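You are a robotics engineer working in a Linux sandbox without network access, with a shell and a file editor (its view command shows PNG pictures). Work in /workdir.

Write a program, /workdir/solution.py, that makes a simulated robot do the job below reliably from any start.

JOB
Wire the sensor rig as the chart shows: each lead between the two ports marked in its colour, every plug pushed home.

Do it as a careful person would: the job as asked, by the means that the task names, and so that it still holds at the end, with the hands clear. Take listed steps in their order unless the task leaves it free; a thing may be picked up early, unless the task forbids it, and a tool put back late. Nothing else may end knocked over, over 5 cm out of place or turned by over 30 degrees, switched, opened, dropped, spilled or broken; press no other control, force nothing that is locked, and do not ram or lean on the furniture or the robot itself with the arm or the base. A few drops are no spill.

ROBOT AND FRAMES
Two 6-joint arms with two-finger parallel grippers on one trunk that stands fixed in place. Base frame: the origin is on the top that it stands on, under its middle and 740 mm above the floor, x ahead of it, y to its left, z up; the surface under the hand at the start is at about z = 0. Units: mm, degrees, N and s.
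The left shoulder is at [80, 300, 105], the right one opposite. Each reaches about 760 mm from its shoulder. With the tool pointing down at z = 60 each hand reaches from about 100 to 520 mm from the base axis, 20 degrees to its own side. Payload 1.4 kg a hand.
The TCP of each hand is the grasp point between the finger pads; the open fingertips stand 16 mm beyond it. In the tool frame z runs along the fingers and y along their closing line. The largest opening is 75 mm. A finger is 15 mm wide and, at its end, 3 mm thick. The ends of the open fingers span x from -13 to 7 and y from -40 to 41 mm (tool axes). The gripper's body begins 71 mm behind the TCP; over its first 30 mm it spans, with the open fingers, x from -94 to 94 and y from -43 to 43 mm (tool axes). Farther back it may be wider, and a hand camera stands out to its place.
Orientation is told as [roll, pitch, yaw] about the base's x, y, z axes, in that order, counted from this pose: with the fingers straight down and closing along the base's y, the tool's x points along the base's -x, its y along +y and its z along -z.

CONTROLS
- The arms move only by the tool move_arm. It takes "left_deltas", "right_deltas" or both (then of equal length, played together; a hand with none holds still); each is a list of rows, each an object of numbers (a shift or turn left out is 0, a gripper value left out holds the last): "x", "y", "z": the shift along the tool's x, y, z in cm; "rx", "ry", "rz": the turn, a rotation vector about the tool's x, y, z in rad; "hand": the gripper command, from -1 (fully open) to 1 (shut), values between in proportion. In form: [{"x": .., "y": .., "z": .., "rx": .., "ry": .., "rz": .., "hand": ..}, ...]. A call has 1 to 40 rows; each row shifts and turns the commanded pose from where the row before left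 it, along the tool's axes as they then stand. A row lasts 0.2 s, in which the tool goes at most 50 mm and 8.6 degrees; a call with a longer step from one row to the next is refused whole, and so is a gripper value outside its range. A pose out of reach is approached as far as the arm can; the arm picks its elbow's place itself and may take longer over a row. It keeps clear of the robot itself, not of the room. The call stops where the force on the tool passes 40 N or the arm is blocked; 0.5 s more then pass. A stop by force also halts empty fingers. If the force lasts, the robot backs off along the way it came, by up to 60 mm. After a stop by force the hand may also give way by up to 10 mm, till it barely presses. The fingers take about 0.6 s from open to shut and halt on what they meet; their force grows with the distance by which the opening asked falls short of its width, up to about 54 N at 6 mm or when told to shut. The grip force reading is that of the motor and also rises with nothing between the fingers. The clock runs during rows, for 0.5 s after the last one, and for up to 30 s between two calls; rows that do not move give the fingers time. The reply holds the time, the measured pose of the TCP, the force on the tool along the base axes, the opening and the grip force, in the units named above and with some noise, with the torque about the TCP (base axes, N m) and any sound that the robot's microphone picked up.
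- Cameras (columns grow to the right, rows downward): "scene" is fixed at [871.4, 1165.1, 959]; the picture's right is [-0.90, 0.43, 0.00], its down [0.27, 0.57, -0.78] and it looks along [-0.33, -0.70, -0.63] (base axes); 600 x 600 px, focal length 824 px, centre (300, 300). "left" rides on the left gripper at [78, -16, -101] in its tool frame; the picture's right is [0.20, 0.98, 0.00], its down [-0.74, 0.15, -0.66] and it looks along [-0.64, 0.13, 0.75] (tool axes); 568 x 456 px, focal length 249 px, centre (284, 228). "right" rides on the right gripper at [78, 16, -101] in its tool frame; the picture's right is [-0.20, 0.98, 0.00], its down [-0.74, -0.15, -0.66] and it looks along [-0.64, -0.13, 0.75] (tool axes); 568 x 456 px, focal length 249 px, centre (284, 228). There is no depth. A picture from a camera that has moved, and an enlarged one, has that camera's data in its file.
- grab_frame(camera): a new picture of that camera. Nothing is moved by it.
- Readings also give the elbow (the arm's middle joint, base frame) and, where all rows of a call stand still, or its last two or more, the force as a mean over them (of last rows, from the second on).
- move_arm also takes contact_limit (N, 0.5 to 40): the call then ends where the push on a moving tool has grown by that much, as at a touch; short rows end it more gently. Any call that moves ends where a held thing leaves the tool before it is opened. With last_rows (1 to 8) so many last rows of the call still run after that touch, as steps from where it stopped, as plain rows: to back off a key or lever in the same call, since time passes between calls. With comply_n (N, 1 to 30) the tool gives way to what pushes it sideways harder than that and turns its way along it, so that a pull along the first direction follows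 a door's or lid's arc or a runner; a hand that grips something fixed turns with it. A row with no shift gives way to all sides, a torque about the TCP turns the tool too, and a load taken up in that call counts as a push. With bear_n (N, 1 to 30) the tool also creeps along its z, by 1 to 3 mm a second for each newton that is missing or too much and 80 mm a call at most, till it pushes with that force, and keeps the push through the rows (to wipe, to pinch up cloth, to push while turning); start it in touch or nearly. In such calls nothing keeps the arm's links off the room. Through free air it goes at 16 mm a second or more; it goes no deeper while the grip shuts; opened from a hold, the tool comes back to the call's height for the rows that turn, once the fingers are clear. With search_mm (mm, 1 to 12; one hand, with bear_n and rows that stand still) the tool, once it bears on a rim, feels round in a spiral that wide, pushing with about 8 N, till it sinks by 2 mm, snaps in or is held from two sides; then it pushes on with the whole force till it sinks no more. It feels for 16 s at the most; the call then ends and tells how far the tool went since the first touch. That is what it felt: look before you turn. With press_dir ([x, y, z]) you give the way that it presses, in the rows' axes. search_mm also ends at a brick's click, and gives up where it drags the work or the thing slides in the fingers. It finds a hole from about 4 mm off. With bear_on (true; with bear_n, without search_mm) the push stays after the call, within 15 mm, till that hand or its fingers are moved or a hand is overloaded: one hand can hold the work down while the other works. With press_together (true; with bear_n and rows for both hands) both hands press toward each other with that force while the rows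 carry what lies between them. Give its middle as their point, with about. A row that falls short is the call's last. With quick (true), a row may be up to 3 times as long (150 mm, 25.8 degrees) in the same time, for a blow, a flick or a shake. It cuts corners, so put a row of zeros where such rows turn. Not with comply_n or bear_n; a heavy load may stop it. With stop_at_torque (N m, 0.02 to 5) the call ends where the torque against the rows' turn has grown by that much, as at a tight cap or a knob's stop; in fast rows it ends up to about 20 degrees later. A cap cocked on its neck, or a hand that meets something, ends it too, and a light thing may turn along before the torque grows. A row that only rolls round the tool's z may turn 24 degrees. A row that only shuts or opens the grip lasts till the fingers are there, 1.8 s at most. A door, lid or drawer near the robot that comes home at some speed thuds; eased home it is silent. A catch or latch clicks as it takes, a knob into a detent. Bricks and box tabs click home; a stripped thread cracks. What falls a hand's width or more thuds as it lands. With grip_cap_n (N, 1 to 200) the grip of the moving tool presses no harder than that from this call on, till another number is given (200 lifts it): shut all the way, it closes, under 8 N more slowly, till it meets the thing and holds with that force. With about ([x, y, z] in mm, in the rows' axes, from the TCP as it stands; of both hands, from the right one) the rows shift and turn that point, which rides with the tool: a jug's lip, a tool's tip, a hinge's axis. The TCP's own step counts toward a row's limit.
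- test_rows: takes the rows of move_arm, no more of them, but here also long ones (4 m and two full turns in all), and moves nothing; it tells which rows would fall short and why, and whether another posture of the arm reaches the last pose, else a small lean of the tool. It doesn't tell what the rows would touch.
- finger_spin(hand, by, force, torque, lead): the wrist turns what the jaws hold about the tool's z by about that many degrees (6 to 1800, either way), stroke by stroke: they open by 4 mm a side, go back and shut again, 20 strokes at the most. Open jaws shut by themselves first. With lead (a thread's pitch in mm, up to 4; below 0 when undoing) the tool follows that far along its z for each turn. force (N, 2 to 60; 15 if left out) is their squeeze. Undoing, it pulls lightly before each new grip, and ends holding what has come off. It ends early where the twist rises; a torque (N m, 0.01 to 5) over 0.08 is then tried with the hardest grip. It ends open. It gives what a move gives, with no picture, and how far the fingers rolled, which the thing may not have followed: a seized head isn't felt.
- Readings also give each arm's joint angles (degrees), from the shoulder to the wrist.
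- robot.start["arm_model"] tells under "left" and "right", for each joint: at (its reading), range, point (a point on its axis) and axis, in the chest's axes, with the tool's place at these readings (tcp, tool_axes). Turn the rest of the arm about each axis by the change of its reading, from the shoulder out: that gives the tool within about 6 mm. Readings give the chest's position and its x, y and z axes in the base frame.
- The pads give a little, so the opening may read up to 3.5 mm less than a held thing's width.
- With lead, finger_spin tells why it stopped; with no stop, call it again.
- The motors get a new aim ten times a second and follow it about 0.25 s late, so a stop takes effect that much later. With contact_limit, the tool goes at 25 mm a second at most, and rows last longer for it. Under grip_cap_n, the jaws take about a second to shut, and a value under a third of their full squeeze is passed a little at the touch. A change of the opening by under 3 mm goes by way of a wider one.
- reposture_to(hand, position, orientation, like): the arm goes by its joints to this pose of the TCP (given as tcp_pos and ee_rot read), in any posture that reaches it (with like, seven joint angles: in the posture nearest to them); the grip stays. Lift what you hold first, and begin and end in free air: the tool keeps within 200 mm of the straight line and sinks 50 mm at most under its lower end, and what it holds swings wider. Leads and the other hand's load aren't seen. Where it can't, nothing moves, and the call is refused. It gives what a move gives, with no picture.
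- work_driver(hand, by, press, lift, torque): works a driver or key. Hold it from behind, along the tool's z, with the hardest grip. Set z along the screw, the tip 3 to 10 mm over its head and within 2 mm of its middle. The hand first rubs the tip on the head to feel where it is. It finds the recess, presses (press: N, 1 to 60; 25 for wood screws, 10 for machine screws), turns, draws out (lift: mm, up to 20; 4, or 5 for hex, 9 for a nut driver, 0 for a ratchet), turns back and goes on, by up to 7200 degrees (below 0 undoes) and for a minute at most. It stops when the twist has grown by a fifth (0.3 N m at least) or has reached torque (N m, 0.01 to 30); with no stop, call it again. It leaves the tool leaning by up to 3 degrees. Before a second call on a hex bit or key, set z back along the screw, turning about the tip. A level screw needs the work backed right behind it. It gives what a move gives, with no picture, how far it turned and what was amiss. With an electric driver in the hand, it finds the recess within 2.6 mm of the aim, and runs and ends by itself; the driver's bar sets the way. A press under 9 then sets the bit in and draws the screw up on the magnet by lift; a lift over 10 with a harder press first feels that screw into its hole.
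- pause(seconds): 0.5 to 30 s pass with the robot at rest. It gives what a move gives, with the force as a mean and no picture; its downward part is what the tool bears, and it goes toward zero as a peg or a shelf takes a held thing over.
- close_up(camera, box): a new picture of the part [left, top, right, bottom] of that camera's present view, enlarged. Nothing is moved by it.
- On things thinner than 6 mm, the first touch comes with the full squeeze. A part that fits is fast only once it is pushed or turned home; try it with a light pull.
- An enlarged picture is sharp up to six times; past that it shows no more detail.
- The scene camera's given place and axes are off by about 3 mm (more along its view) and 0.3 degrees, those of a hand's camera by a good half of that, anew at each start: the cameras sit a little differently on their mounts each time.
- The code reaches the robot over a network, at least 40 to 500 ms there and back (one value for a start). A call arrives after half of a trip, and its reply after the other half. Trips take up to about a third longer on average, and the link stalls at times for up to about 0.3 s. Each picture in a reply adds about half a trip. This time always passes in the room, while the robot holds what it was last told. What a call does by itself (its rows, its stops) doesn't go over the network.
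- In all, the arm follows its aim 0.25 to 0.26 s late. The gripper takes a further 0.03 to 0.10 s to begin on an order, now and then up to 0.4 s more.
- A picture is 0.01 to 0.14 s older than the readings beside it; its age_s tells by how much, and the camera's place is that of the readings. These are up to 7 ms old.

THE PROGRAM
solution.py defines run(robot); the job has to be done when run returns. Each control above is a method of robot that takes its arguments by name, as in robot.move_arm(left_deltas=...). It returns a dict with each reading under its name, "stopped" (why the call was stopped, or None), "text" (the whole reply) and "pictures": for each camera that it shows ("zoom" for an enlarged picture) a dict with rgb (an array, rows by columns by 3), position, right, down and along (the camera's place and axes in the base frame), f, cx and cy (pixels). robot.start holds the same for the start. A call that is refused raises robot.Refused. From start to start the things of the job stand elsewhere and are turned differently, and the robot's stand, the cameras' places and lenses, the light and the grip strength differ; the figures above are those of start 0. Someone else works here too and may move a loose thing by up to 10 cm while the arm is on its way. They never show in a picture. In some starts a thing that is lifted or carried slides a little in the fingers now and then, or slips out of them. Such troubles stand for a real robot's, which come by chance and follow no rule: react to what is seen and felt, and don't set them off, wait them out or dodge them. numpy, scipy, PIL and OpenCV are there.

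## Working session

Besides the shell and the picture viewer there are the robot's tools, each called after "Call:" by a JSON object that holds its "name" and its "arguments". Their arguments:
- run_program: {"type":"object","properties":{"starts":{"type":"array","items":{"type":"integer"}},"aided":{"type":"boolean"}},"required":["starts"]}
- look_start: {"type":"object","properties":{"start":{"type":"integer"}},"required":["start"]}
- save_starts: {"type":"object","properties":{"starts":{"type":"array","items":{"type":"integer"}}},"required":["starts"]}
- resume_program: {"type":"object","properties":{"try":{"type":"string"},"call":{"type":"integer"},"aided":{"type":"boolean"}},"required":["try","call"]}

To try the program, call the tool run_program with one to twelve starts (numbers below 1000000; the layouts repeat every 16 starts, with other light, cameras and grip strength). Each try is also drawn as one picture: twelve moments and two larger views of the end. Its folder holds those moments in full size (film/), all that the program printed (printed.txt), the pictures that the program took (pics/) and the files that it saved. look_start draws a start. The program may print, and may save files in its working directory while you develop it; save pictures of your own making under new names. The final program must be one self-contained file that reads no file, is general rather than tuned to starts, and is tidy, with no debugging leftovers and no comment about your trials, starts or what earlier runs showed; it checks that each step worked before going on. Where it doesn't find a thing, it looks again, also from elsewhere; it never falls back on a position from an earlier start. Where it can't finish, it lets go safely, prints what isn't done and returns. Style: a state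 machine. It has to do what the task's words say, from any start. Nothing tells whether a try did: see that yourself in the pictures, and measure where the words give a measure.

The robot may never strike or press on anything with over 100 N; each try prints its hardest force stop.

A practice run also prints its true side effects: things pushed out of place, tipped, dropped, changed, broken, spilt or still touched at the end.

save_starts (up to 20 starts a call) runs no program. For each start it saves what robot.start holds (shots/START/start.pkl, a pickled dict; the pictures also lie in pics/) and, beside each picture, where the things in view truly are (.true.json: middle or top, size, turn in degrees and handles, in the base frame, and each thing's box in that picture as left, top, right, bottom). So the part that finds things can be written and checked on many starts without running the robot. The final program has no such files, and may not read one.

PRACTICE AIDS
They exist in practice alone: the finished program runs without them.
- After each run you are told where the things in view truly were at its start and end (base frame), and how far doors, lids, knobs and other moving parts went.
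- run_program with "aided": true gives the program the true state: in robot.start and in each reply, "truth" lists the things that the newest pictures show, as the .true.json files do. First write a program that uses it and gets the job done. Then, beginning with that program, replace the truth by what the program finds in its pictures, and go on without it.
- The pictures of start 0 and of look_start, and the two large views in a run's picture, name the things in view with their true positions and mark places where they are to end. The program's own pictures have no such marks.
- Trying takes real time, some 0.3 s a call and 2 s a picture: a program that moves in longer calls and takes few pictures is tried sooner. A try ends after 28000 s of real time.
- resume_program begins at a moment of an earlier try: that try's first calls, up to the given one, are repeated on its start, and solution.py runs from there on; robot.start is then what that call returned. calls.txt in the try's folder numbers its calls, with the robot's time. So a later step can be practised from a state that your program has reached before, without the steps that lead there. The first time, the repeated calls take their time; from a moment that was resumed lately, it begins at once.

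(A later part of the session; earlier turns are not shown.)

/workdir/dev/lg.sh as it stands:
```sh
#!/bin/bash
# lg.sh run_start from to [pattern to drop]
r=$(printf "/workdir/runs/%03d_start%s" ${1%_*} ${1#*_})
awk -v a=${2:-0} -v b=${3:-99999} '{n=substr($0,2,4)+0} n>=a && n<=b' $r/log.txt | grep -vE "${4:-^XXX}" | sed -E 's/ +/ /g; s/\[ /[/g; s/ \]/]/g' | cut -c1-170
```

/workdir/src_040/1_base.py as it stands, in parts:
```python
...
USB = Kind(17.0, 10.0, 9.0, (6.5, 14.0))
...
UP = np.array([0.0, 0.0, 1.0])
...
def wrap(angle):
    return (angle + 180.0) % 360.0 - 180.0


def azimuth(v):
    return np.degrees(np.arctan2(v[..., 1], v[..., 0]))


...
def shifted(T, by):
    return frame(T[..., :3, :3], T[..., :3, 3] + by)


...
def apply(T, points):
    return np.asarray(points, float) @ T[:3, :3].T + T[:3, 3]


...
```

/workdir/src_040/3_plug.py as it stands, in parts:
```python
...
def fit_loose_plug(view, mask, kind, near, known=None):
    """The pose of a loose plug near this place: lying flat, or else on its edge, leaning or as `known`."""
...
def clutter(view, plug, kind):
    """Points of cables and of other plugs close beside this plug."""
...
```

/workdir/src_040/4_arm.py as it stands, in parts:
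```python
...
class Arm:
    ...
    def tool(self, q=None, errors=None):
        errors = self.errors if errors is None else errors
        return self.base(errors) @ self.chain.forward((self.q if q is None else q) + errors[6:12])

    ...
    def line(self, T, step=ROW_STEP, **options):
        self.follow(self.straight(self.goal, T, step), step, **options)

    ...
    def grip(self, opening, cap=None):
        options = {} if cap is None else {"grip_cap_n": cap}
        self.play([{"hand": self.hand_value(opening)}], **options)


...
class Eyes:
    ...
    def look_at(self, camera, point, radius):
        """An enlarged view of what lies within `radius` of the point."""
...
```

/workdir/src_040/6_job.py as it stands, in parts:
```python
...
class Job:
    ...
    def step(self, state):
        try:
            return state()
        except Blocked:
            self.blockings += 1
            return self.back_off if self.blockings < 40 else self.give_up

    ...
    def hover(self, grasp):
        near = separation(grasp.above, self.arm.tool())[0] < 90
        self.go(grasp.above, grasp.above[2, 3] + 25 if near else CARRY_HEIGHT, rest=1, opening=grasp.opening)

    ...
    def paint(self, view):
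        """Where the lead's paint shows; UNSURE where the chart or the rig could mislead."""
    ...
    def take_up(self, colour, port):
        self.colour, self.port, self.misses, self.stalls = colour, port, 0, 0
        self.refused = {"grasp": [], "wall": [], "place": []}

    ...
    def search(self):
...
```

View /workdir/v/a.png

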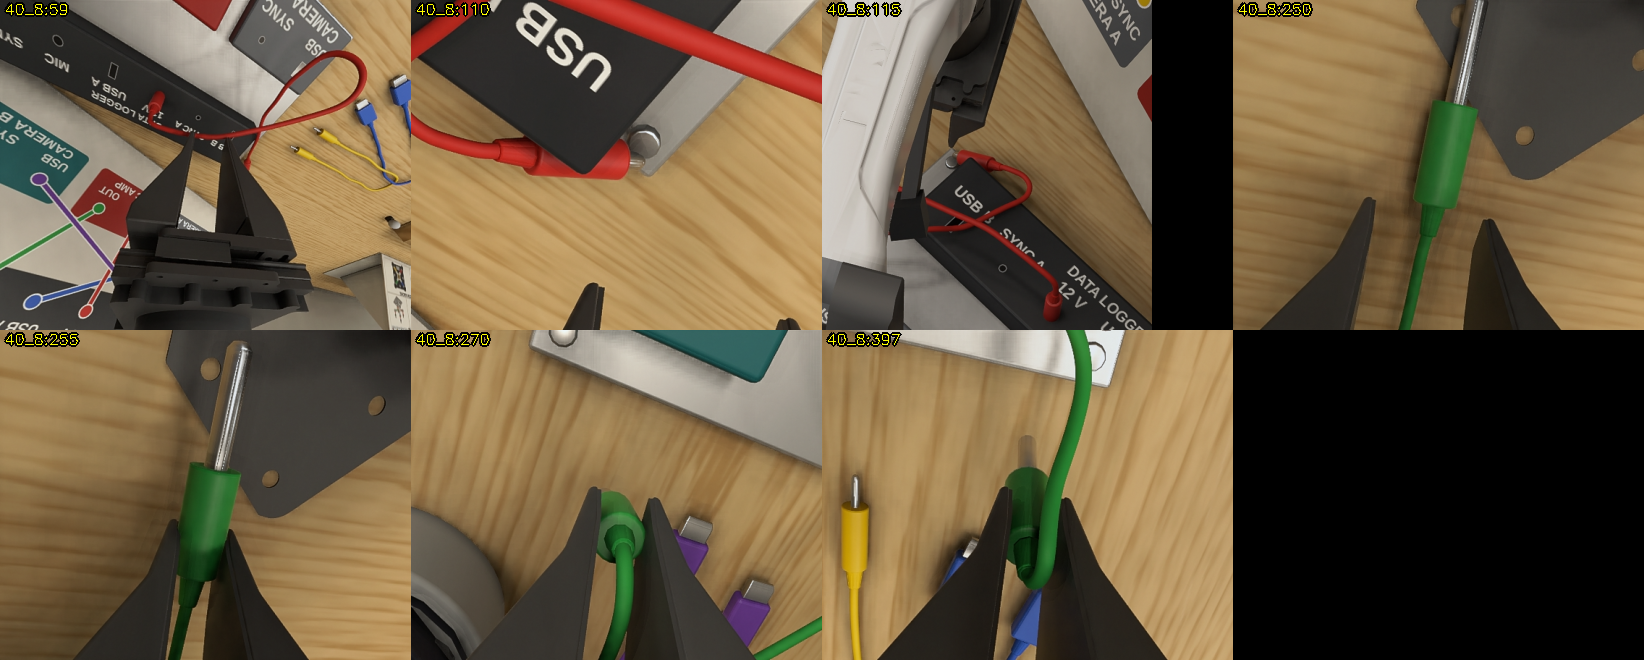

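```bash
cd /workdir && dev/lg.sh 40_8 82 110 'drift' | cut -c1-200; dev/lg.sh 40_8 480 504 'drift' | cut -c1-200
```

```text
[82 144.5] loose v82 q 0.90 [-275.4 93.1 6.3] az 154 el -0 roll 0 (0.1s) T dz 0.3 dxy [3. -7.] tilt 89.7/90
[82 144.5] grasp ('[-267.7 87.3 15.4] az -170 el 5 roll -0', 28.0, 32, True) (0.1s)
[83 147.4] move [-267.7 87.3 15.4] az -170 el 5 roll -0 err [-1.7 0.9 2.] 0.6deg o 28.30 
[84 148.3] move [-267.7 87.3 15.4] az -170 el 5 roll -0 err [-1.6 0.8 1.8] 0.7deg o 28.30 
[85 149.3] grip 0.00 60.00 -> 9.90
[86 150.7] move [-267.7 87.5 50.4] az -170 el 5 roll -0 err [-1. -0.7 -6.5] 0.7deg o 9.90 tip [-298.3 81.3 32.6]
[87 150.7] held v87 q 1.00 phi 84>84.2 c [8.4 1.1 14.6] tip [33.3 1.1 17.2] o 9.90 (0.5s) T dz -2.0 dxy [5. -8.] tilt 89.2/89
[87 150.7] STATE turn red 8
[87 150.7] stroke ((-149, 72, 0), 9, 38, '[-180.7 73.1 46.1] az 0 el -28 roll 0') (0.3s)
[88 156.9] move [-245.7 73.1 75.4] az 0 el -28 roll -0 err [0.7 -0.7 -5.2] 0.6deg o 9.90 tip [-223.6 71. 39.4]
[89 158.7] move [-180.7 73.1 46.1] az 0 el -28 roll -0 err [0.8 -0.7 -6.4] 0.8deg o 9.90 tip [-158.6 70.9 8.9]
[90 159.6] move [-180.7 73.1 46.1] az 0 el -28 roll -0 err [0.7 -1.2 -2.5] 0.7deg o 9.90 tip [-158.7 70.3 12.8]
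[91 160.5] move [-180.7 73.1 46.1] az 0 el -28 roll -0 err [0. 0.7 0.7] 0.5deg o 9.90 tip [-159.5 72.4 16.]
[92 161.9] grip 0.00 9.00 -> 10.70
[93 163.8] move [-165.8 73.1 46.1] az 0 el -28 roll -0 err [-4.5 0.4 0.8] 0.3deg LEAN o 10.70 tip [-149.2 72.4 16.]
[94 164.7] move [-165.8 73.1 46.1] az 0 el -28 roll -0 err [-3.4 0.3 1.8] 1.2deg LEAN o 10.70 tip [-148.6 72.6 16.6]
[95 165.6] move [-165.8 73.1 46.1] az 0 el -28 roll -0 err [-3.3 0.3 1.8] 1.2deg LEAN o 10.70 tip [-148.5 72.6 16.6]
[96 167.2] move [-159. 73.1 49.2] az 0 el -28 roll -0 err [-6. 0.1 1.7] 1.1deg LEAN o 10.80 tip [-144.4 72.3 19.7]
[97 168.1] move [-159. 73.1 49.2] az 0 el -28 roll -0 err [-4.3 0.5 2.7] 1.2deg LEAN o 10.60 tip [-142.7 72.8 20.7]
[98 169.0] move [-159. 73.1 49.2] az 0 el -28 roll -0 err [-2.3 0.7 2.2] 0.9deg LEAN o 10.50 tip [-140.5 72.9 20.3]
[99 170.0] move [-157.5 73.1 49.3] az 0 el -15 roll -0 err [-3. 0.7 3.2] 1.2deg LEAN o 10.50 tip [-133.3 73.1 26.6]
[100 171.1] move [-157.5 73.1 49.3] az 0 el -15 roll -0 err [-2.9 0.7 3.] 0.8deg LEAN o 10.50 tip [-133. 72.9 26.6]
[101 172.2] move [-156.5 73.1 47.6] az 0 el -2 roll -0 err [-9.2 2.1 0.7] 1.9deg LEAN o 10.50 tip [-133.6 74.5 28.8]
[102 173.3] move [-156.5 73.1 47.6] az 0 el -2 roll -0 err [-8.2 2.5 0.9] 1.5deg LEAN o 10.60 tip [-132.5 75. 29.3]
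[103 175.3] STOPPED row 2: the held thing left the tool
[103 175.3] STATE back_off red 8
[104 176.7] move [-158.7 74.6 90.7] az -0 el 9 roll -1 err [1.7 -1. 3.7] 0.8deg o 0.00 tip [-121.2 72.9 83.2]
[106 178.5] grip 0.00 60.00 -> 0.00
[106 178.5] STATE lost red 8
[107 179.6] grip 30.00 60.00 -> 30.00
[107 179.6] STATE search red 8
[108 183.4] move [-150.7 55.6 134.9] az -61 el -10 roll -0 err [-1.9 -2.6 1.7] 0.2deg o 30.00 
[109 183.4] spots v109 [[-839, 63], [-111, 55], [40, 933], [-164, 101], [57, 1037], [-146, 116], [-85, 66], [-46, 72]]
[110 183.4] loose v110 q 0.59 [-148.8 97.7 21.7] az -161 el -26 roll -2 (0.4s) T dz 0.7 dxy [3. -9.] tilt 63.7/56
[110 183.4] grasp None (1.0s)
[480 767.8] loose v480 q 0.85 [-183.6 -64.4 6.2] az -90 el -2 roll -0 (0.1s) T dz 0.2 dxy [6. -13.] tilt 87.7/86
[480 767.8] grasp ('[-185.5 -55.8 16.] az -91 el 3 roll -10', 27.0, 20, True) (0.2s)
[481 770.2] move [-185.5 -55.8 15.9] az -91 el 3 roll -10 err [-3. 0.8 3.5] 0.4deg o 27.40 
[482 771.1] move [-185.5 -55.8 15.9] az -91 el 3 roll -10 err [-2.4 0.8 3.2] 1.1deg o 27.40 
[483 772.2] grip 0.00 60.00 -> 9.50
[484 773.5] move [-191.6 -55.7 50.4] az -91 el 3 roll -10 err [4.8 -0.5 -8.3] 0.5deg o 9.50 tip [-184.5 -94.7 28.3]
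[485 773.5] held v485 q 1.00 phi 86>84.2 c [7.5 0.5 11.9] tip [36.3 0.5 14.9] o 9.50 (0.8s) T dz 3.7 dxy [6. -14.] tilt 87.2/86
[485 773.5] STATE turn yellow 7
[485 773.5] stroke ((-153, -66, 0), 9, 41, '[-188. -65.5 44.7] az 0 el -28 roll 0') (0.6s)
[486 779.6] move [-252.9 -65.4 73.9] az 0 el -28 roll -0 err [0.8 -1.5 -0.6] 0.2deg o 9.50 tip [-227. -67.5 43.2]
[487 781.3] move [-187.9 -65.4 44.7] az 0 el -28 roll -0 err [1.9 -1.6 -2.6] 0.7deg o 9.50 tip [-160.8 -67.9 12.1]
[488 782.2] move [-187.9 -65.4 44.7] az 0 el -28 roll -0 err [1.5 -0.7 -1.7] 0.6deg o 9.50 tip [-161.2 -67. 12.9]
[489 783.5] grip 0.00 9.00 -> 10.00
[490 785.4] move [-172.5 -65.4 45.7] az 0 el -28 roll -0 err [-0.8 -0.3 -1.8] 0.6deg LEAN o 10.10 tip [-148.1 -66.4 13.8]
[491 786.5] move [-164.9 -65.4 49.8] az 0 el -28 roll -0 err [-5.9 0.5 -0.] 1.5deg LEAN o 10.10 tip [-146.5 -65.2 19.]
[492 787.4] move [-164.9 -65.4 49.8] az 0 el -28 roll -0 err [-4.1 0.4 1.5] 1.1deg LEAN o 10.10 tip [-144.5 -65.4 20.6]
[493 788.3] move [-164.9 -65.4 49.8] az 0 el -28 roll -0 err [-3.3 0.5 2.5] 0.9deg LEAN o 10.10 tip [-143.7 -65.3 21.7]
[494 789.9] move [-162.6 -65.4 50.7] az 0 el -15 roll -0 err [7.7 2. 3.6] 1.8deg LEAN o 10.30 tip [-123.2 -64.1 31.2]
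[495 791.0] move [-162.6 -65.4 50.7] az 0 el -15 roll -0 err [6.1 2.1 3.2] 1.5deg LEAN o 10.30 tip [-124.9 -63.7 30.6]
[496 792.2] move [-160.7 -65.4 50.2] az 0 el -2 roll -0 err [-3.9 1. 1.8] 1.0deg LEAN o 10.30 tip [-129.1 -64.6 35.3]
[497 793.1] move [-160.7 -65.4 50.2] az 0 el -2 roll -0 err [-3.5 1.2 1.6] 0.9deg LEAN o 10.30 tip [-128.7 -64.4 35.1]
[498 794.2] move [-159.8 -65.4 49.] az 0 el 9 roll -0 err [-10.5 2.4 0.9] 2.6deg LEAN o 10.30 tip [-132.5 -63.3 39.1]
[499 795.3] move [-159.8 -65.4 49.] az 0 el 9 roll -0 err [-8.4 2.2 0.7] 2.1deg LEAN o 10.30 tip [-130.3 -63.7 39.3]
[500 796.9] STOPPED row 2: the held thing left the tool
[500 796.9] STATE back_off yellow 7
[501 798.3] move [-162.4 -66.8 88.8] az 0 el 9 roll 1 err [2.8 -1.5 -3.] 1.3deg o 0.10 tip [-121.2 -68.9 77.3]
[503 800.2] grip 0.00 60.00 -> 0.10
[503 800.2] STATE lost yellow 7
[504 801.2] grip 30.00 60.00 -> 29.90
[504 801.2] STATE search yellow 7
```

```bash
cd /workdir && dev/sm.sh 40_8 577 800 -t; echo; dev/sm.sh 40_9 231 380 -t; dev/sm.sh 40_9 455 545 -t; echo; dev/sm.sh 40_1 189 270 -t;  dev/sm.sh 40_1 345 608 -t
```

```text
@577 917s SEARCH orange 11 L579:.93(194,8,5;-127) @579PICK L581:.84(193,6,7;-127) 
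@586 928s SEARCH orange 11 L589:.93(194,5,6;-126) @589PICK L591:.93(194,4,7;-127) 
@596 941s SEARCH orange 11 L599:.90(194,4,6;-119) @599PICK L601:.84(193,1,7;-120) 
@606 955s SEARCH orange 11 L609:.82(194,2,6;-118) @609PICK L611:.81(194,-1,7;-119) L613:.78(194,-0,6;-118) L615:.92(193,0,6;-119) 
@620 974s SEARCH orange 11 L623:.94(192,-0,7;-119) @623PICK L625:.84(194,-2,7;-119) H630:96>98c10,15[92.2/96] W(153,-66;180,-37) H647:20>11c3,15[14.3/18] @647LINE_UP H649:11>11c3,15[0.6/4] @649TOUCH seek[0.1 2.8 -1.] press[-3.1 2.1 1.2] @657LINE_UP H659:11>13c2,18[0.9/3] @659TOUCH *snap* seek[1.1 -0.3 -14.] 
@666 1057s SEARCH blue 3 L668:.89(-246,-105,5;-112) @668PICK L670:.96(-247,-107,5;-112) 
@675 1070s SEARCH blue 6 L678:.84(-256,-103,7;-112 r-11) @678PICK L680:.92(-255,-103,6;-113) 
@685 1087s SEARCH blue 6 L688:.95(-277,-94,5;-107) @688PICK L690:.87(-276,-94,5;-107) H695:80>80c11,16[90.0/90] W(-153,-78;0,-18) H714:20>29c1,26[37.6/36] W(-175,-74;0,-5) H730:20>54c7,19[62.8/60] W(-153,-66;0,-5) H746:20>9c-6,24[18.1/20] @746LINE_UP


@231 407s SEARCH orange 5 L233:.56(227,56,6;-171) @233PICK L235:.69(227,55,6;-172) 
@240 425s SEARCH orange 5 L243:.74(226,55,8;-175 e-8) @243PICK L245:.80(218,68,7;-171) 
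@250 444s SEARCH orange 5 L253:.70(226,56,6;-172) @253PICK L255:.96(226,55,6;-173) 
@260 463s SEARCH orange 5 L263:.70(225,56,6;-172) @263PICK L265:.79(224,56,7;-173) H270:85>87c12,17 W(153,-66;180,-31) @274BACK_OFF @277LOST 
@278 496s SEARCH orange 5 L281:.91(185,-68,14;-175) @281PICK L283:.97(184,-68,13;-175) H288:85>85c6,11 W(153,-66;180,-29) H304:20>10c-1,13 @304LINE_UP H306:10>10c-1,13 @306TOUCH seek[2.4 1.3 -11.4] press[1.2 1.6 -11.3] press[1. 1.8 -9.3] seek[2.3 1.7 -10.8] press[0.9 1.7 -10.4] press[-0.5 2.3 -10.4] @318LINE_UP H320:10>10c-3,15 @320TOUCH seek[0.2 0.9 -11.2] press[0.3 1.7 -9.3] press[0.3 1.8 -8.] seek[1.3 2.3 -10.6] press[0.6 1.7 -10.5] press[1.2 2.1 -8.6] @332LINE_UP H334:10>9c-1,13 @334TOUCH seek[0.9 10.2 1.5] press[-2. 8.7 2.9] @342LINE_UP H344:9>9c-2,14 @344TOUCH *snap* seek[0.4 1.4 -14.] 
@351 703s SEARCH orange 5 L353:.44(87,32,14;-176) L354:.45(113,29,14;166) L359:.29(230,43,6;-17) L360:.19(193,44,6;-177) L361:.20(215,45,6;162) L364:.26(188,-14,6;-29) L373:.26(260,38,5;121)

@455 881s SEARCH purple 0 L457:.97(225,13,5;140) L458:.74(254,28,5;109) @458PICK L460:.95(255,29,6;109) H465:65>66c8,21[90.2/92] W(153,-66;180,-10) H480:20>29c-10,18[37.9/37] @480LAY_DOWN ->(261,-162;-107) @484PICK L486:.30(273,-134,8;120 r86) 
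@486 936s SEARCH purple 10 L489:.79(218,-120,9;-142 r82) @489PICK L491:.76(218,-121,6;-142) H496:85>84c7,12[89.1/95] W(153,-66;170,-22) @504BACK_OFF @507LOST 
@508 970s SEARCH purple 10 L511:.69(184,-74,5;165 r-9) @511PICK L513:.45(182,-73,14;167 r-15) H518:85>87c4,16[96.2/110] W(149,72;170,-25) H537:20>25c-10,17[32.5/36] @537LINE_UP H539:25>28c-11,20[2.6/3] @539TOUCH *snap* seek[0.2 3.2 -9.2] 
@545 1043s SEARCH purple 0


@189 309s SEARCH yellow 1 L191:.94(-275,11,6;8) L192:.97(-271,-13,6;13) @192PICK L194:.95(-275,14,7;8) H199:95>96c12,16[89.3/91] W(-153,-66;20,-40) @204BACK_OFF @207LOST 
@208 336s SEARCH yellow 7 L211:.88(-192,-64,6;29) @211PICK L213:.90(-190,-62,7;27) H218:85>86c8,18[88.6/90] W(-153,-78;10,-30) H236:20>-12c16,15[10.9/41] @236LAY_DOWN ->(-182,-140;54) @240PICK L242:.96(-169,-121,6;32) L244:.89(-168,-119,6;34) H249:85>83c11,11[87.6/86] W(-153,-78;0,-27) H266:20>14c3,18[13.9/15] @266LINE_UP H268:14>14c2,19[0.4/1] @268TOUCH

@345 560s SEARCH orange 11 L347:.96(249,43,6;42) @347PICK L349:.96(252,44,7;43) 
@354 576s SEARCH orange 11 L357:.92(250,43,7;43) @357PICK L359:.95(252,45,6;44) 
@364 594s SEARCH orange 11 L367:.92(252,43,7;38) @367PICK L369:.96(252,43,7;38) 
@374 610s SEARCH orange 11 L377:.93(252,43,7;39) @377PICK L379:.96(254,46,7;43) 
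@384 626s SEARCH orange 11 L387:.95(255,58,7;46) @387PICK L389:.95(254,59,7;46) @393LAY_DOWN ->(365,46;157) @397PICK L399:.83(372,42,7;18) H404:75>75c10,14 W(153,-66;180,-19) H419:20>18c-0,14 @419LINE_UP H421:18>18c0,13 @421TOUCH *snap* seek[-0.3 2.4 -14.] 
@429 704s SEARCH blue 3 L431:.96(-256,-127,5;6) L432:.96(-252,-167,5;6) @432PICK L434:.94(-257,-127,5;6) H439:96>99c9,14[93.7/91] W(-153,-66;20,-43) H458:20>26c-4,27[29.4/28] W(-175,-74;0,-5) H473:q0.50 20>2c-12,18[2.3/3] @473LINE_UP H475:2>5c-14,20[2.3/2] @475TOUCH seek[1.4 4.8 -1.2] press[1.1 1.2 0.7] @483LINE_UP H485:5>3c-12,18[1.5/1] @485TOUCH *snap* seek[0.8 1.1 -9.2] 
@493 809s SEARCH blue 3 L495:.91(-223,-178,5;-81) @495PICK *pop* L497:.93(-224,-181,5;-81) H502:85>87c6,16[91.5/91] W(-153,-66;20,-25) *thud* H522:20>29c-4,24[31.9/31] W(-175,-74;0,-5) !SHORT left hand out of reach, approached as far as the arm can row 5 (row 5: joint 4 at its end (1 is at the s! @538BACK_OFF H542:20>58c3,16[51.8/53] W(-153,-78;10,-5) !SHORT left hand out of reach, approached as far as the arm can row 7 (row 7: joint 4 at its end (1 is at the s! @559BACK_OFF H563:20>30c-6,22[25.7/24] W(-175,-74;0,-5) H581:20>56c-0,15[54.0/55] W(-153,-78;10,-5) H599:20>33c-6,18[34.8/34] @599LINE_UP H601:q0.67 33>33c-6,18[1.0/1] @601TOUCH *snap* seek[-0.9 1.5 -9.]
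```

```bash
cd /workdir && dev/sm.sh 40_2 231 305 -t; dev/sm.sh 40_2 392 452 -t; echo; dev/sm.sh 40_4 410 570 -t; echo; dev/sm.sh 40_6 203 262 -t;  dev/sm.sh 40_3 239 300 -t; ls runs/ | tail -3; ls $(ls -d runs/*040*| head -1)
```

```text
@231 427s SEARCH yellow 7 L233:.38(-169,-121,15;-32 e29) L234:.47(-231,96,6;-5) L237:.84(-183,-114,6;-90) @237PICK L239:.95(-181,-114,6;-91) H244:95>95c7,14[88.8/90] W(-153,-78;-10,-39) H261:20>21c-2,21[23.4/25] @261LINE_UP H263:21>22c-3,23[2.0/3] @263TOUCH seek[-1.4 2.4 -1.4] press[-4.4 -0.9 1.2] @271LINE_UP H273:q0.50 22>25c-1,21[3.8/5] @273TOUCH seek[-2.3 0.4 -9.6] press[-6.3 1. -10.2] seek[-4.9 3.3 -10.8] press[-6.7 1.8 -10.1] press[-11.4 1.8 -10.1] @284LINE_UP H286:25>35c2,17[11.0/17] W(-175,-74;0,-5) H302:20>22c-2,19[24.6/26] @302LINE_UP H304:q0.52 22>23c-4,21[2.3/3] @304TOUCH

@392 764s SEARCH blue 3 L394:.92(-150,-143,5;1) L395:.88(-150,-182,5;0) @395PICK L397:.93(-148,-144,5;1) H402:85>87c8,16[91.7/90] W(-153,-78;-10,-31) H420:20>23c-5,28[25.6/24] @420LINE_UP H422:q0.64 23>24c-6,29[1.2/1] @422TOUCH seek[-3.6 8.6 -4.6] press[-5.9 6.2 -1.5] @430LINE_UP H432:q0.67 24>23c-6,28[0.7/2] @432TOUCH seek[0. 3.9 -1.7] press[-0.8 1.4 0.9] @440LINE_UP H442:q0.68 23>24c-6,28[0.7/2] @442TOUCH seek[-2.9 7.3 -4.2] press[-4.1 4.1 -1.9] @450LINE_UP H452:q0.67 24>24c-6,29[0.8/2] @452TOUCH


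@410 710s SEARCH blue 3 L412:.97(-297,-140,5;-44) L413:.96(-283,-118,5;-25) L414:.34(-361,-75,8;135 r88) @414PICK L416:.95(-297,-140,5;-45) H421:95>100c6,22[94.5/90] W(-153,-78;20,-44) @427BACK_OFF @430LOST 
@431 744s SEARCH blue 6 L434:.97(-197,-66,5;41) @434PICK L436:.91(-196,-63,5;41) 
@441 762s SEARCH blue 6 L444:.94(-195,-66,5;45) @444PICK L446:.98(-193,-65,6;44) 
@451 780s SEARCH blue 6 L454:.94(-196,-66,5;44) @454PICK L456:.93(-194,-64,5;44) 
@461 798s SEARCH blue 6 L464:.96(-196,-65,5;44) @464PICK L466:.81(-196,-63,5;44) H471:85>84c9,15[88.3/90] W(-153,-66;20,-28) H491:20>18c-2,28[26.7/27] @491LINE_UP H493:18>23c-4,30[5.9/2] @493TOUCH *snap* seek[-0.7 0.1 -10.8] 
@499 865s SEARCH blue 3 L501:.88(-179,-88,8;-88 r86) @501PICK L503:.97(-190,-110,6;-94) 
@508 879s SEARCH blue 3 L511:.78(-194,-131,5;-98) @511PICK L513:.87(-193,-131,6;-99) H518:65>68c8,19[89.5/90] W(-153,-78;0,-12) H536:20>28c-3,28[34.4/32] W(-175,-74;0,-5) H552:20>58c6,19[60.5/63] W(-153,-78;0,-10) H567:20>24c-6,28[30.3/28] @567LINE_UP H569:24>24c-6,28[0.6/2] @569TOUCH


@203 313s SEARCH yellow 1 L205:.97(-184,54,6;102) @205PICK L207:.88(-182,53,6;102) H212:84>85c8,18[94.5/91] W(-153,-78;-10,-29) H229:20>-11c11,14[2.2/24] @229LINE_UP H231:-11>-2c8,16[8.4/26] @231TOUCH seek[4.2 0.6 -1.2] press[4.6 -1.1 0.8] @237LINE_UP H239:-2>6c4,22[7.9/19] @239TOUCH seek[-0.2 -0.4 -8.9] press[0.4 -0.8 -7.7] press[1.5 -0. -8.] seek[0.5 -0.5 -8.6] press[1.8 0. -8.] press[2.6 1. -8.3] @253LINE_UP H255:6>12c1,22[6.7/8] @255TOUCH *snap* seek[2.7 0. -14.1]

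@239 355s SEARCH yellow 1 L241:.48(-164,-74,26;72) L242:.85(-187,67,6;120) @242PICK L244:.96(-200,73,9;102 e-14) @247LAY_DOWN ->(-272,-200;69) @251PICK L253:.96(-285,-209,6;-153) H258:85>83c10,10[88.2/88] W(-153,-78;-10,-27) !SHORT left hand out of reach, approached as far as the arm can row 8 (row 8: joint 4 at its end (1 is at the s! @275BACK_OFF H279:20>19c-2,22[14.1/11] @279LINE_UP H281:19>6c4,20[13.8/3] @281TOUCH seek[0.4 0.6 -7.9] press[0.9 1. -9.5] seek[-0.2 0.8 -10.2] press[0.4 1.1 -9.8] press[0.4 1.7 -9.9] @293LINE_UP H295:6>17c-1,21[10.6/12] @295TOUCH *snap* seek[0.3 1.3 -14.5] 
@300 473s SEARCH orange 5
040_start7
040_start8
040_start9
calls.txt
film
film.png
log.txt
moves.pkl
pics
printed.txt
solution.py
st
start.pkl
v
```

```bash
cd /workdir && dev/lg.sh 40_8 579 630 'drift|spots|STATE' | cut -c1-170; echo; dev/lg.sh 40_1 347 393 'drift|spots|STATE' | cut -c1-170
```

```text
[579 917.0] loose v579 q 0.93 [193.6 8.2 5.4] az -127 el -0 roll 0 (0.1s) T none
[579 917.0] grasp ('[199. 15.3 15.] az -127 el 5 roll 0', 27.0, 0, True) (0.2s)
[579 917.0] grasp ('[199. 15.3 15.] az -127 el 5 roll 0', 27.0, 0, True) (0.3s)
[580 922.2] move [199. 15.3 50.] az -127 el 5 roll 0 err [0.7 -1.5 -0.7] 0.3deg o 26.90 
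[581 922.2] loose v581 q 0.84 [192.7 6.4 6.8] az -127 el -2 roll 0 (0.2s) T none
[581 922.2] grasp ('[194.9 9.3 16.5] az -127 el 3 roll 0', 20.0, 42, True) (0.4s)
[582 924.8] move [195. 9.3 16.5] az -127 el 3 roll 0 err [0.3 -1.3 10.6] 0.6deg o 19.60 
[583 925.7] move [195. 9.3 16.5] az -127 el 3 roll 0 err [0.2 -1.4 10.6] 0.6deg o 19.60 
[584 926.8] grip 0.00 60.00 -> 0.00
[585 927.9] grip 20.00 None -> 19.90
[586 928.8] move [195. 9.3 51.5] az -127 el 3 roll 0 err [-2.7 -3.1 -4.5] 1.0deg o 19.90 
[587 931.4] move [194. 10.2 142.1] az -118 el -0 roll 0 err [0.2 -1.9 -5.1] 0.5deg o 19.90 
[589 931.4] loose v589 q 0.93 [194.4 5.1 6.5] az -126 el -2 roll 0 (0.1s) T dz 0.5 dxy [3. -5.] tilt 88.1/87
[589 931.4] grasp ('[202.8 13.4 18.6] az -122 el 18 roll 10', 27.0, 14, True) (0.2s)
[589 931.4] grasp ('[202.8 13.4 18.6] az -122 el 18 roll 10', 27.0, 14, True) (0.2s)
[590 934.7] move [207.8 9.8 53.] az -122 el 18 roll 10 err [0.7 1.3 -0.6] 0.4deg o 26.90 
[591 934.7] loose v591 q 0.93 [194.1 3.8 6.7] az -127 el -5 roll 0 (0.6s) T dz 0.5 dxy [3. -6.] tilt 85.4/87
[591 934.7] grasp ('[202.2 8.1 16.1] az -125 el 0 roll 20', 20.0, 35, True) (0.2s)
[592 937.9] move [202.2 8.1 16.1] az -125 el 0 roll 20 err [2.5 -1.6 13.9] 0.6deg o 19.80 
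[593 938.8] move [202.2 8.1 16.1] az -125 el 0 roll 20 err [2.3 -1.5 13.9] 0.7deg o 19.80 
[594 939.9] grip 0.00 60.00 -> 0.20
[595 941.0] grip 20.00 None -> 20.00
[596 941.9] move [211.9 1.2 49.] az -125 el 0 roll 20 err [-4.1 2.4 -3.7] 1.1deg o 20.10 
[597 944.7] move [194.8 7.1 143.2] az -118 el -0 roll 0 err [0.1 2. -6.1] 0.6deg o 20.10 
[599 944.7] loose v599 q 0.90 [193.5 3.8 6.3] az -119 el -1 roll 0 (0.2s) T dz 0.2 dxy [4. -5.] tilt 88.6/87
[599 944.7] grasp ('[198.4 11.2 16.1] az -107 el 4 roll -0', 27.0, 11, True) (0.3s)
[599 944.7] grasp ('[198.4 11.2 16.1] az -107 el 4 roll -0', 27.0, 11, True) (0.3s)
[600 948.2] move [198.2 11.2 51.1] az -107 el 4 roll -0 err [1.7 2.5 -1.1] 0.6deg o 27.00 
[601 948.2] loose v601 q 0.84 [192.7 1.4 6.8] az -120 el -1 roll 0 (0.2s) T dz 0.7 dxy [3. -7.] tilt 88.5/87
[601 948.2] grasp ('[195.1 4.4 16.5] az -108 el 4 roll -0', 20.0, 67, True) (0.8s)
[602 951.3] move [195.1 4.4 16.4] az -108 el 4 roll -0 err [0.2 -0. 10.2] 0.5deg o 19.80 
[603 952.2] move [195.1 4.4 16.4] az -108 el 4 roll -0 err [0.3 -0.1 10.2] 0.5deg o 19.80 
[604 953.3] grip 0.00 60.00 -> 0.00
[605 954.4] grip 20.00 None -> 19.80
[606 955.3] move [195. 4.5 51.4] az -108 el 4 roll -0 err [-2.6 0.6 -5.4] 0.9deg o 19.80 
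[607 957.9] move [193.9 5.8 142.9] az -118 el -0 roll 0 err [0.7 -0.1 -4.7] 0.4deg o 19.80 
[609 957.9] loose v609 q 0.82 [193.9 2.3 6.1] az -118 el -1 roll 0 (0.2s) T dz 0.0 dxy [4. -5.] tilt 88.8/87
[609 957.9] grasp ('[197.1 8.3 18.2] az -118 el 19 roll -0', 27.0, 14, True) (0.3s)
[609 957.9] grasp ('[197.1 8.3 18.2] az -118 el 19 roll -0', 27.0, 14, True) (0.3s)
[610 961.6] move [197.4 8.9 52.8] az -118 el 19 roll 0 err [-1.1 -0.4 -1.6] 0.5deg o 27.10 
[611 961.6] loose v611 q 0.81 [193.8 -0.7 6.6] az -119 el -1 roll 0 (0.2s) T dz 0.6 dxy [4. -8.] tilt 89.3/87
[611 961.6] grasp ('[198.8 9.1 18.1] az -143 el 14 roll 0', 20.0, 37, True) (0.3s)
[612 964.7] move [198.9 8.9 53.1] az -143 el 14 roll 0 err [-0.7 0.7 -0.1] 0.4deg o 19.90 
[613 964.7] loose v613 q 0.78 [193.7 -0.1 6.4] az -118 el -1 roll 0 (0.2s) T dz 0.4 dxy [4. -8.] tilt 89.1/87
[613 964.7] grasp ('[197. 5.8 18.5] az -118 el 19 roll 0', 20.0, 32, True) (0.3s)
[614 967.7] move [197.4 6.6 53.] az -118 el 19 roll 0 err [0.4 -1.1 -0.1] 0.6deg o 19.90 
[615 967.7] loose v615 q 0.92 [193.1 0.4 6.5] az -119 el -5 roll 0 (0.6s) T dz 0.4 dxy [4. -7.] tilt 85.5/87
[615 967.7] grasp ('[200.3 9.1 19.1] az -115 el 15 roll 10', 20.0, 28, True) (0.2s)
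[616 970.8] move [200.3 9.1 19.1] az -115 el 15 roll 10 err [-0.2 -2.9 11.3] 0.4deg o 19.90 
[617 971.6] move [200.3 9.1 19.1] az -115 el 15 roll 10 err [-0.2 -3.1 11.4] 0.5deg o 19.90 
[618 972.7] grip 0.00 60.00 -> 0.00
[619 973.8] grip 20.00 None -> 20.10
[620 974.7] move [205.6 6.2 53.6] az -115 el 15 roll 10 err [-4.1 -2.8 -7.4] 1.1deg o 20.10 
[621 977.3] move [194.4 4.3 142.7] az -118 el -0 roll 0 err [2. -1. -3.9] 0.5deg o 20.10 
[623 977.3] loose v623 q 0.94 [192.4 -0.3 6.6] az -119 el -2 roll 0 (0.1s) T dz 0.5 dxy [4. -6.] tilt 88.3/87
[623 977.3] grasp ('[194.1 7. 15.8] az -143 el -7 roll 1', 27.0, 26, True) (0.1s)
[623 977.3] grasp ('[194.1 7. 15.8] az -143 el -7 roll 1', 27.0, 26, True) (0.2s)
[624 980.8] move [194.4 6.7 50.8] az -143 el -7 roll 1 err [0.2 -0.3 0.3] 0.6deg o 27.00 
[625 980.8] loose v625 q 0.84 [193.5 -1.6 6.6] az -119 el -2 roll 0 (0.1s) T dz 0.5 dxy [5. -7.] tilt 87.9/87
[625 980.8] grasp ('[195.3 5.6 15.9] az -143 el -7 roll 1', 20.0, 48, True) (0.2s)
[626 983.2] move [195.3 5.6 15.9] az -143 el -7 roll 1 err [-1. -0.5 6.3] 0.7deg o 19.80 
[627 984.1] move [195.3 5.6 15.9] az -143 el -7 roll 1 err [-0.8 -0.5 5.8] 0.8deg o 19.80 
[628 985.2] grip 0.00 60.00 -> 9.50
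[629 986.5] move [195.6 5.2 50.9] az -143 el -7 roll 1 err [0.5 -3.8 -11.4] 0.8deg o 9.50 tip [168.8 -19. 24.3]
[630 986.5] held v630 q 1.00 phi 96>98.5 c [10.5 1.7 14.9] tip [39.1 1.7 10.6] o 9.50 (0.6s) T dz -1.6 dxy [4. -4.] tilt 92.2/96
[630 986.5] stroke ((153, -66, 180), 3, 43, '[187.9 -67.7 46.3] az 180 el -37 roll -0') (0.5s)

[347 560.5] loose v347 q 0.96 [248.7 42.7 5.5] az 42 el 0 roll -0 (0.2s) T none
[347 560.5] grasp ('[241.7 35.2 15.9] az 18 el 10 roll -0', 27.0, 24, True) (0.2s)
[347 560.5] grasp ('[241.7 35.2 15.9] az 18 el 10 roll -0', 27.0, 24, True) (0.2s)
[348 569.7] move [241.7 35.1 50.9] az 18 el 10 roll -0 err [0.7 4.9 0.1] 0.3deg o 26.90 
[349 569.7] loose v349 q 0.96 [251.8 44.4 6.9] az 43 el -2 roll 0 (0.2s) T none
[349 569.7] grasp ('[244.2 36.8 18.6] az 19 el 13 roll 1', 20.0, 36, True) (0.3s)
[350 572.2] move [244.3 36.8 18.5] az 19 el 13 roll 1 err [1. 3. 7.6] 0.7deg o 19.60 
[351 573.1] move [244.3 36.8 18.5] az 19 el 13 roll 1 err [1.2 3.1 7.7] 0.8deg o 19.60 
[352 574.2] grip 0.00 60.00 -> 0.10
[353 575.2] grip 20.00 None -> 20.10
[354 576.1] move [244.1 37.2 53.5] az 19 el 13 roll 1 err [0.7 -0.3 -2.4] 0.7deg o 20.10 
[355 581.7] move [245.7 33.2 141.7] az -104 el -5 roll 0 err [-1.5 2.4 -1.8] 0.3deg o 20.10 
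[357 581.7] loose v357 q 0.92 [250.5 43. 6.6] az 43 el 2 roll -0 (0.2s) T none
[357 581.7] grasp ('[246.4 35.3 15.5] az 7 el -4 roll -1', 27.0, 36, True) (0.3s)
[357 581.7] grasp ('[246.4 35.3 15.5] az 7 el -4 roll -1', 27.0, 36, True) (0.2s)
[358 587.8] move [246.5 34.7 50.4] az 7 el -4 roll -1 err [0.9 1.6 0.8] 0.6deg o 26.90 
[359 587.8] loose v359 q 0.95 [251.5 44.6 6.4] az 44 el -2 roll 0 (0.2s) T none
[359 587.8] grasp ('[247.1 37.1 15.2] az 8 el -2 roll 1', 20.0, 49, True) (0.3s)
[360 590.3] move [247.1 37.1 15.1] az 8 el -2 roll 1 err [-0. 4.2 11.8] 0.8deg o 20.10 
[361 591.2] move [247.1 37.1 15.1] az 8 el -2 roll 1 err [-0. 4.3 11.8] 0.8deg o 20.10 
[362 592.3] grip 0.00 60.00 -> 0.00
[363 593.4] grip 20.00 None -> 20.10
[364 594.3] move [247. 37.8 50.1] az 8 el -2 roll 1 err [1.7 0.1 -5.6] 1.0deg o 20.10 
[365 599.5] move [247.5 33.5 142.9] az -105 el -5 roll 0 err [-1.6 0.8 -0.2] 0.2deg o 20.10 
[367 599.5] loose v367 q 0.92 [252.4 42.8 6.8] az 38 el 1 roll 0 (0.2s) T none
[367 599.5] grasp ('[240.5 33.3 16.] az -142 el 4 roll 0', 27.0, 40, False) (0.3s)
[367 599.5] grasp ('[240.5 33.3 16.] az -142 el 4 roll 0', 27.0, 40, False) (0.3s)
[368 604.2] move [240.5 33.3 50.9] az -142 el 4 roll -0 err [-0.2 0.7 1.3] 0.3deg o 27.20 
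[369 604.2] loose v369 q 0.96 [251.9 42.6 7.2] az 38 el 3 roll 0 (0.2s) T none
[369 604.2] grasp ('[239.8 33. 16.] az -142 el 2 roll 0', 27.0, 40, False) (0.3s)
[370 606.7] move [239.8 33. 15.9] az -142 el 2 roll -0 err [0.9 0.3 11.6] 0.6deg o 27.20 
[371 607.6] move [239.8 33. 15.9] az -142 el 2 roll -0 err [0.9 0.2 11.5] 0.6deg o 27.20 
[372 608.7] grip 0.00 60.00 -> 0.20
[373 609.8] grip 27.00 None -> 27.00
[374 610.6] move [239.8 33. 50.9] az -142 el 2 roll -0 err [-2. -1.5 -4.9] 1.0deg o 27.00 
[375 613.8] move [249.4 33.3 143.] az -105 el -5 roll 0 err [1. 2.3 -1.9] 0.3deg o 27.00 
[377 613.8] loose v377 q 0.93 [252.1 43.4 6.7] az 39 el 1 roll 0 (0.2s) T none
[377 613.8] grasp ('[243.7 34.2 17.4] az -0 el 15 roll -9', 27.0, 46, True) (0.2s)
[377 613.8] grasp ('[243.7 34.2 17.4] az -0 el 15 roll -9', 27.0, 46, True) (0.2s)
[378 619.8] move [244. 28.8 52.] az -0 el 15 roll -9 err [0. 0.8 0.1] 0.5deg o 27.00 
[379 619.8] loose v379 q 0.96 [254.1 46.2 6.9] az 43 el -1 roll 0 (0.2s) T none
[379 619.8] grasp ('[247.3 34.8 17.7] az 13 el 15 roll -18', 20.0, 61, True) (0.3s)
[380 622.7] move [247.3 34.8 17.7] az 13 el 15 roll -18 err [1. 6.8 6.4] 1.8deg o 20.00 
[381 623.6] move [247.3 34.8 17.7] az 13 el 15 roll -18 err [0.9 7.1 5.6] 1.8deg o 20.00 
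[382 624.7] grip 0.00 60.00 -> 0.10
[383 625.7] grip 20.00 None -> 19.90
[384 626.6] move [250.6 24.6 51.] az 13 el 15 roll -18 err [0.1 0.1 -3.9] 0.3deg o 19.90 
[385 632.2] move [249. 34. 142.9] az -105 el -5 roll 0 err [-0.6 2.1 -2.] 0.2deg o 19.90 
[387 632.2] loose v387 q 0.95 [255. 58.2 6.8] az 46 el 2 roll 0 (0.2s) T none
[387 632.2] grasp ('[241.6 44.6 15.8] az -134 el -17 roll 0', 27.0, 48, False) (0.2s)
[387 632.2] grasp ('[241.6 44.6 15.8] az -134 el -17 roll 0', 27.0, 48, False) (0.2s)
[388 636.6] move [241.7 44.6 50.7] az -134 el -17 roll 0 err [2.6 2.2 1.1] 0.2deg o 27.20 
[389 636.6] loose v389 q 0.95 [254. 59.3 6.8] az 46 el 2 roll 0 (0.2s) T none
[389 636.6] grasp ('[240.9 45.5 15.9] az -134 el -17 roll 0', 27.0, 48, False) (0.2s)
[390 639.1] move [240.9 45.5 15.8] az -134 el -17 roll 0 err [1.8 1.1 3.3] 0.0deg o 27.20 
[391 640.0] move [240.9 45.5 15.8] az -134 el -17 roll 0 err [1.4 1.2 3.3] 0.3deg o 27.20 
[392 641.0] grip 0.00 60.00 -> 9.50
[393 642.3] move [240.9 45.5 50.8] az -134 el -17 roll 0 err [0.6 -1. -6.1] 0.4deg o 9.50 tip [273.4 77.7 33.1]
[393 642.3] laydown [364.6 46.4 19.3] az 157 el -15 roll -0 (0.4s)
```

```bash
cd /workdir/dev && python3 vw.py 4 330 40_8:581,591,601,625 40_1:349,359,369,389 40_9:235,245,255,265 40_4:416,436,446,466 && echo ok
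```

```text
ok
```

View /workdir/v/a.png

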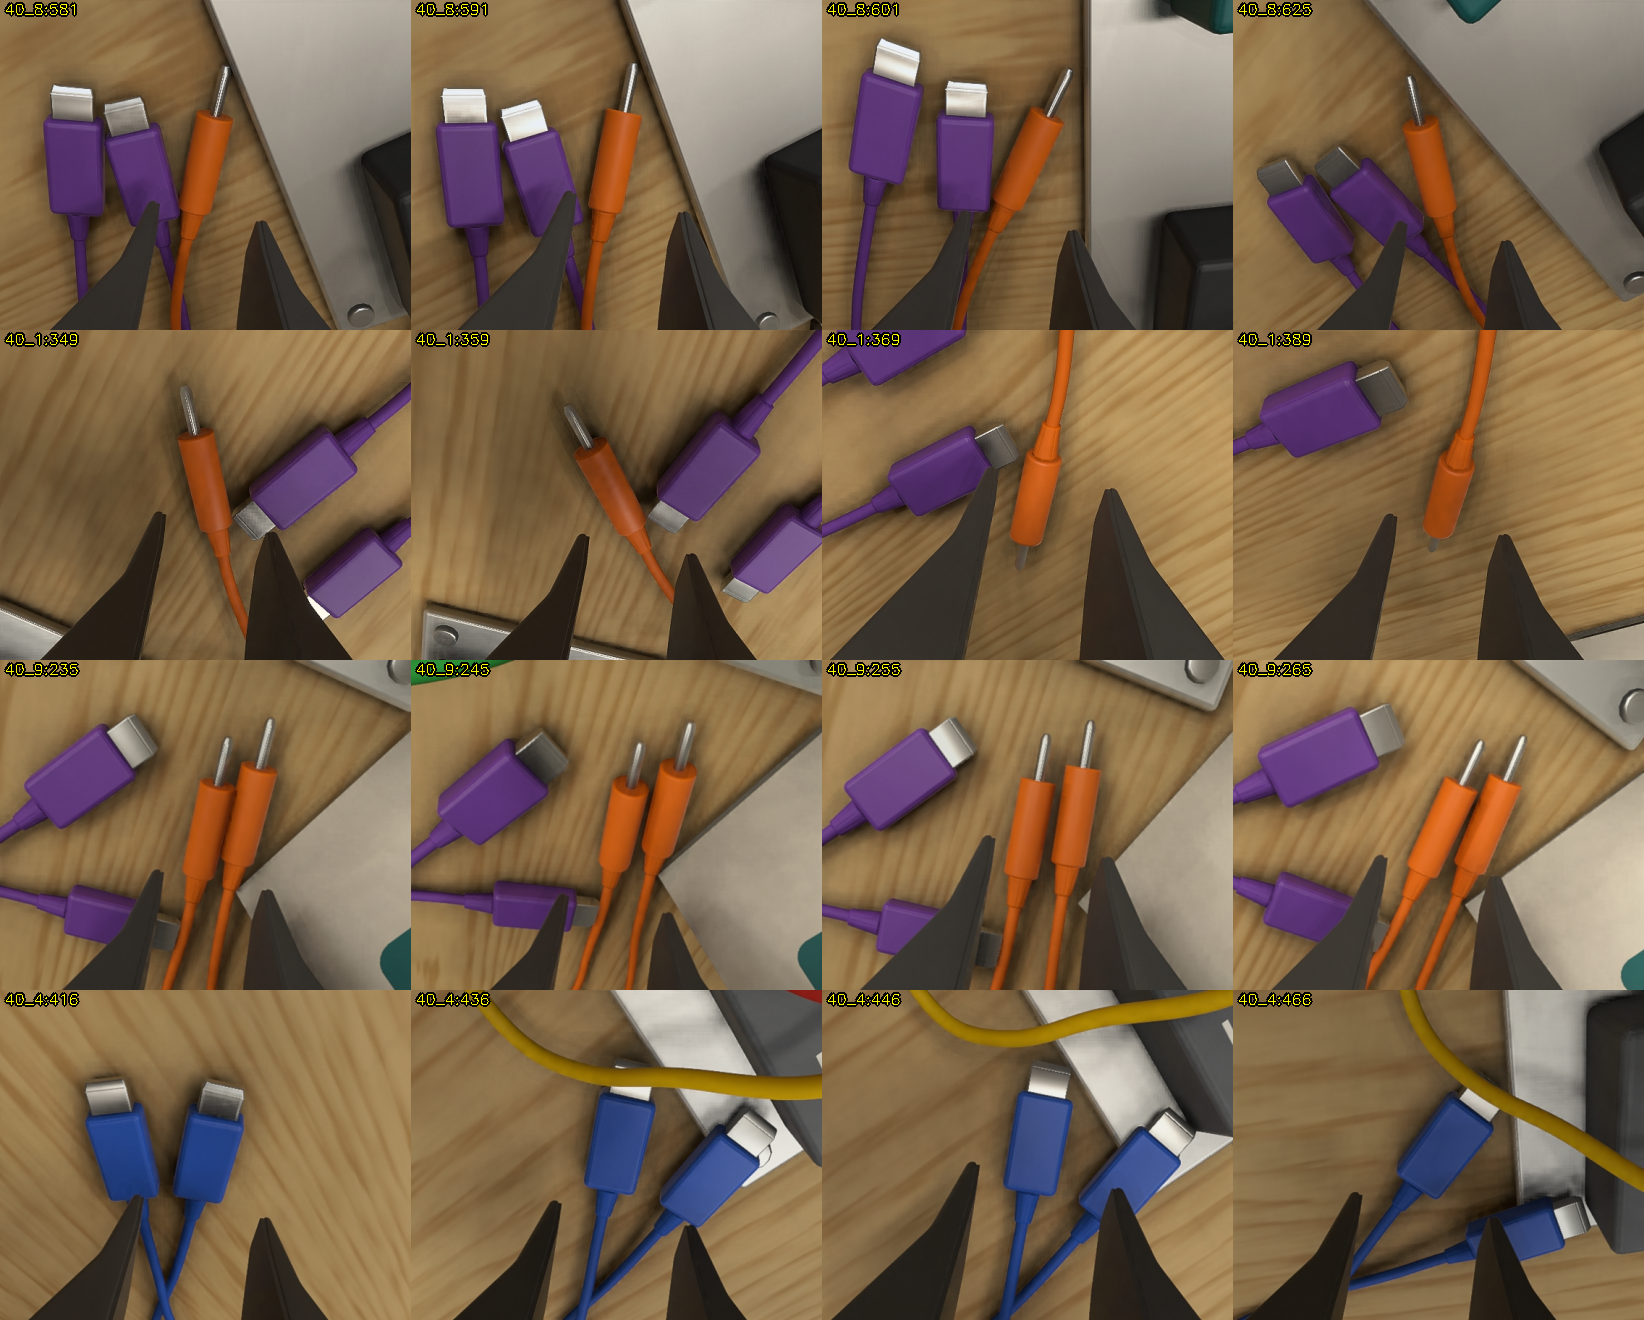

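```bash
cd /workdir && cat mk.sh && cat > dev/exp_sweep.py <<'EOF'
state = job.prepare
while state.__name__ != 'choose': state = job.step(state)
for colour, extra in (('blue', 0), ('yellow', 0), ('purple', 8), ('orange', 8), ('green', 0)):
    job.take_up(colour, job.wiring[colour][0]); job.hint = None
    if job.search().__name__ != 'pick': continue
    kind = job.kind
    grasp = job.room.grasp(job.plug, kind); job.hover(grasp)
    view = job.eyes.look_at('left', job.plug[:3, 3], 52); fit = fit_loose_plug(view, job.paint(view), kind, job.plug[:3, 3], job.plug)
    plug = fit.pose; grasp = job.room.grasp(plug, kind)
    others = clutter(view, plug, kind); side = -np.sign(np.sum((others - plug[:3, 3]) @ grasp.pose[:3, 1])) if len(others) else 1
    # the finger on `side` lands on the plug, and opens away from its neighbours
    off = -side * grasp.pose[:3, 1] * (20 / 2 + 1.5 - (3 if kind is USB else 0)) + 6 * plug[:3, 0]
    pose = shifted(grasp.pose, off - extra * UP)
    arm.line(shifted(grasp.above, off), rest=1, opening=20.0)
    arm.line(pose, 8.0, rest=1)
    z0 = (arm.tool() - shifted(grasp.pose, off))[2, 3]
    arm.grip(48.0)
    z1 = (arm.tool() - shifted(grasp.pose, off))[2, 3]
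    arm.line(grasp.above, rest=1)
    view = job.eyes.look_at('left', plug[:3, 3], 52); new = fit_loose_plug(view, job.paint(view), kind, plug[:3, 3] + 7 * side * grasp.pose[:3, 1], None).pose
    print(colour, 'extra', extra, 'high', round(z0, 1), round(z1, 1), 'moved out', round(side * (apply(new, [-6, 0, 0]) - apply(plug, [-6, 0, 0])) @ grasp.pose[:3, 1], 1), 'turn', round(wrap(azimuth(new[:3, 0]) - azimuth(plug[:3, 0]))))
EOF
./mk.sh '{"exp":"exp_sweep.py"}'
```

```text
#!/bin/bash
# mk.sh '<json cfg>'  : development build ;  mk.sh final : the final file
cd /workdir
if [ "$1" = final ]; then cat src/[0-9]*.py > solution.py; else echo "${1:-{\}}" > dev/cfg.json; cat src/[0-9]*.py dev/dbg.py > solution.py; fi
python3 -m py_compile solution.py && echo built
built
```

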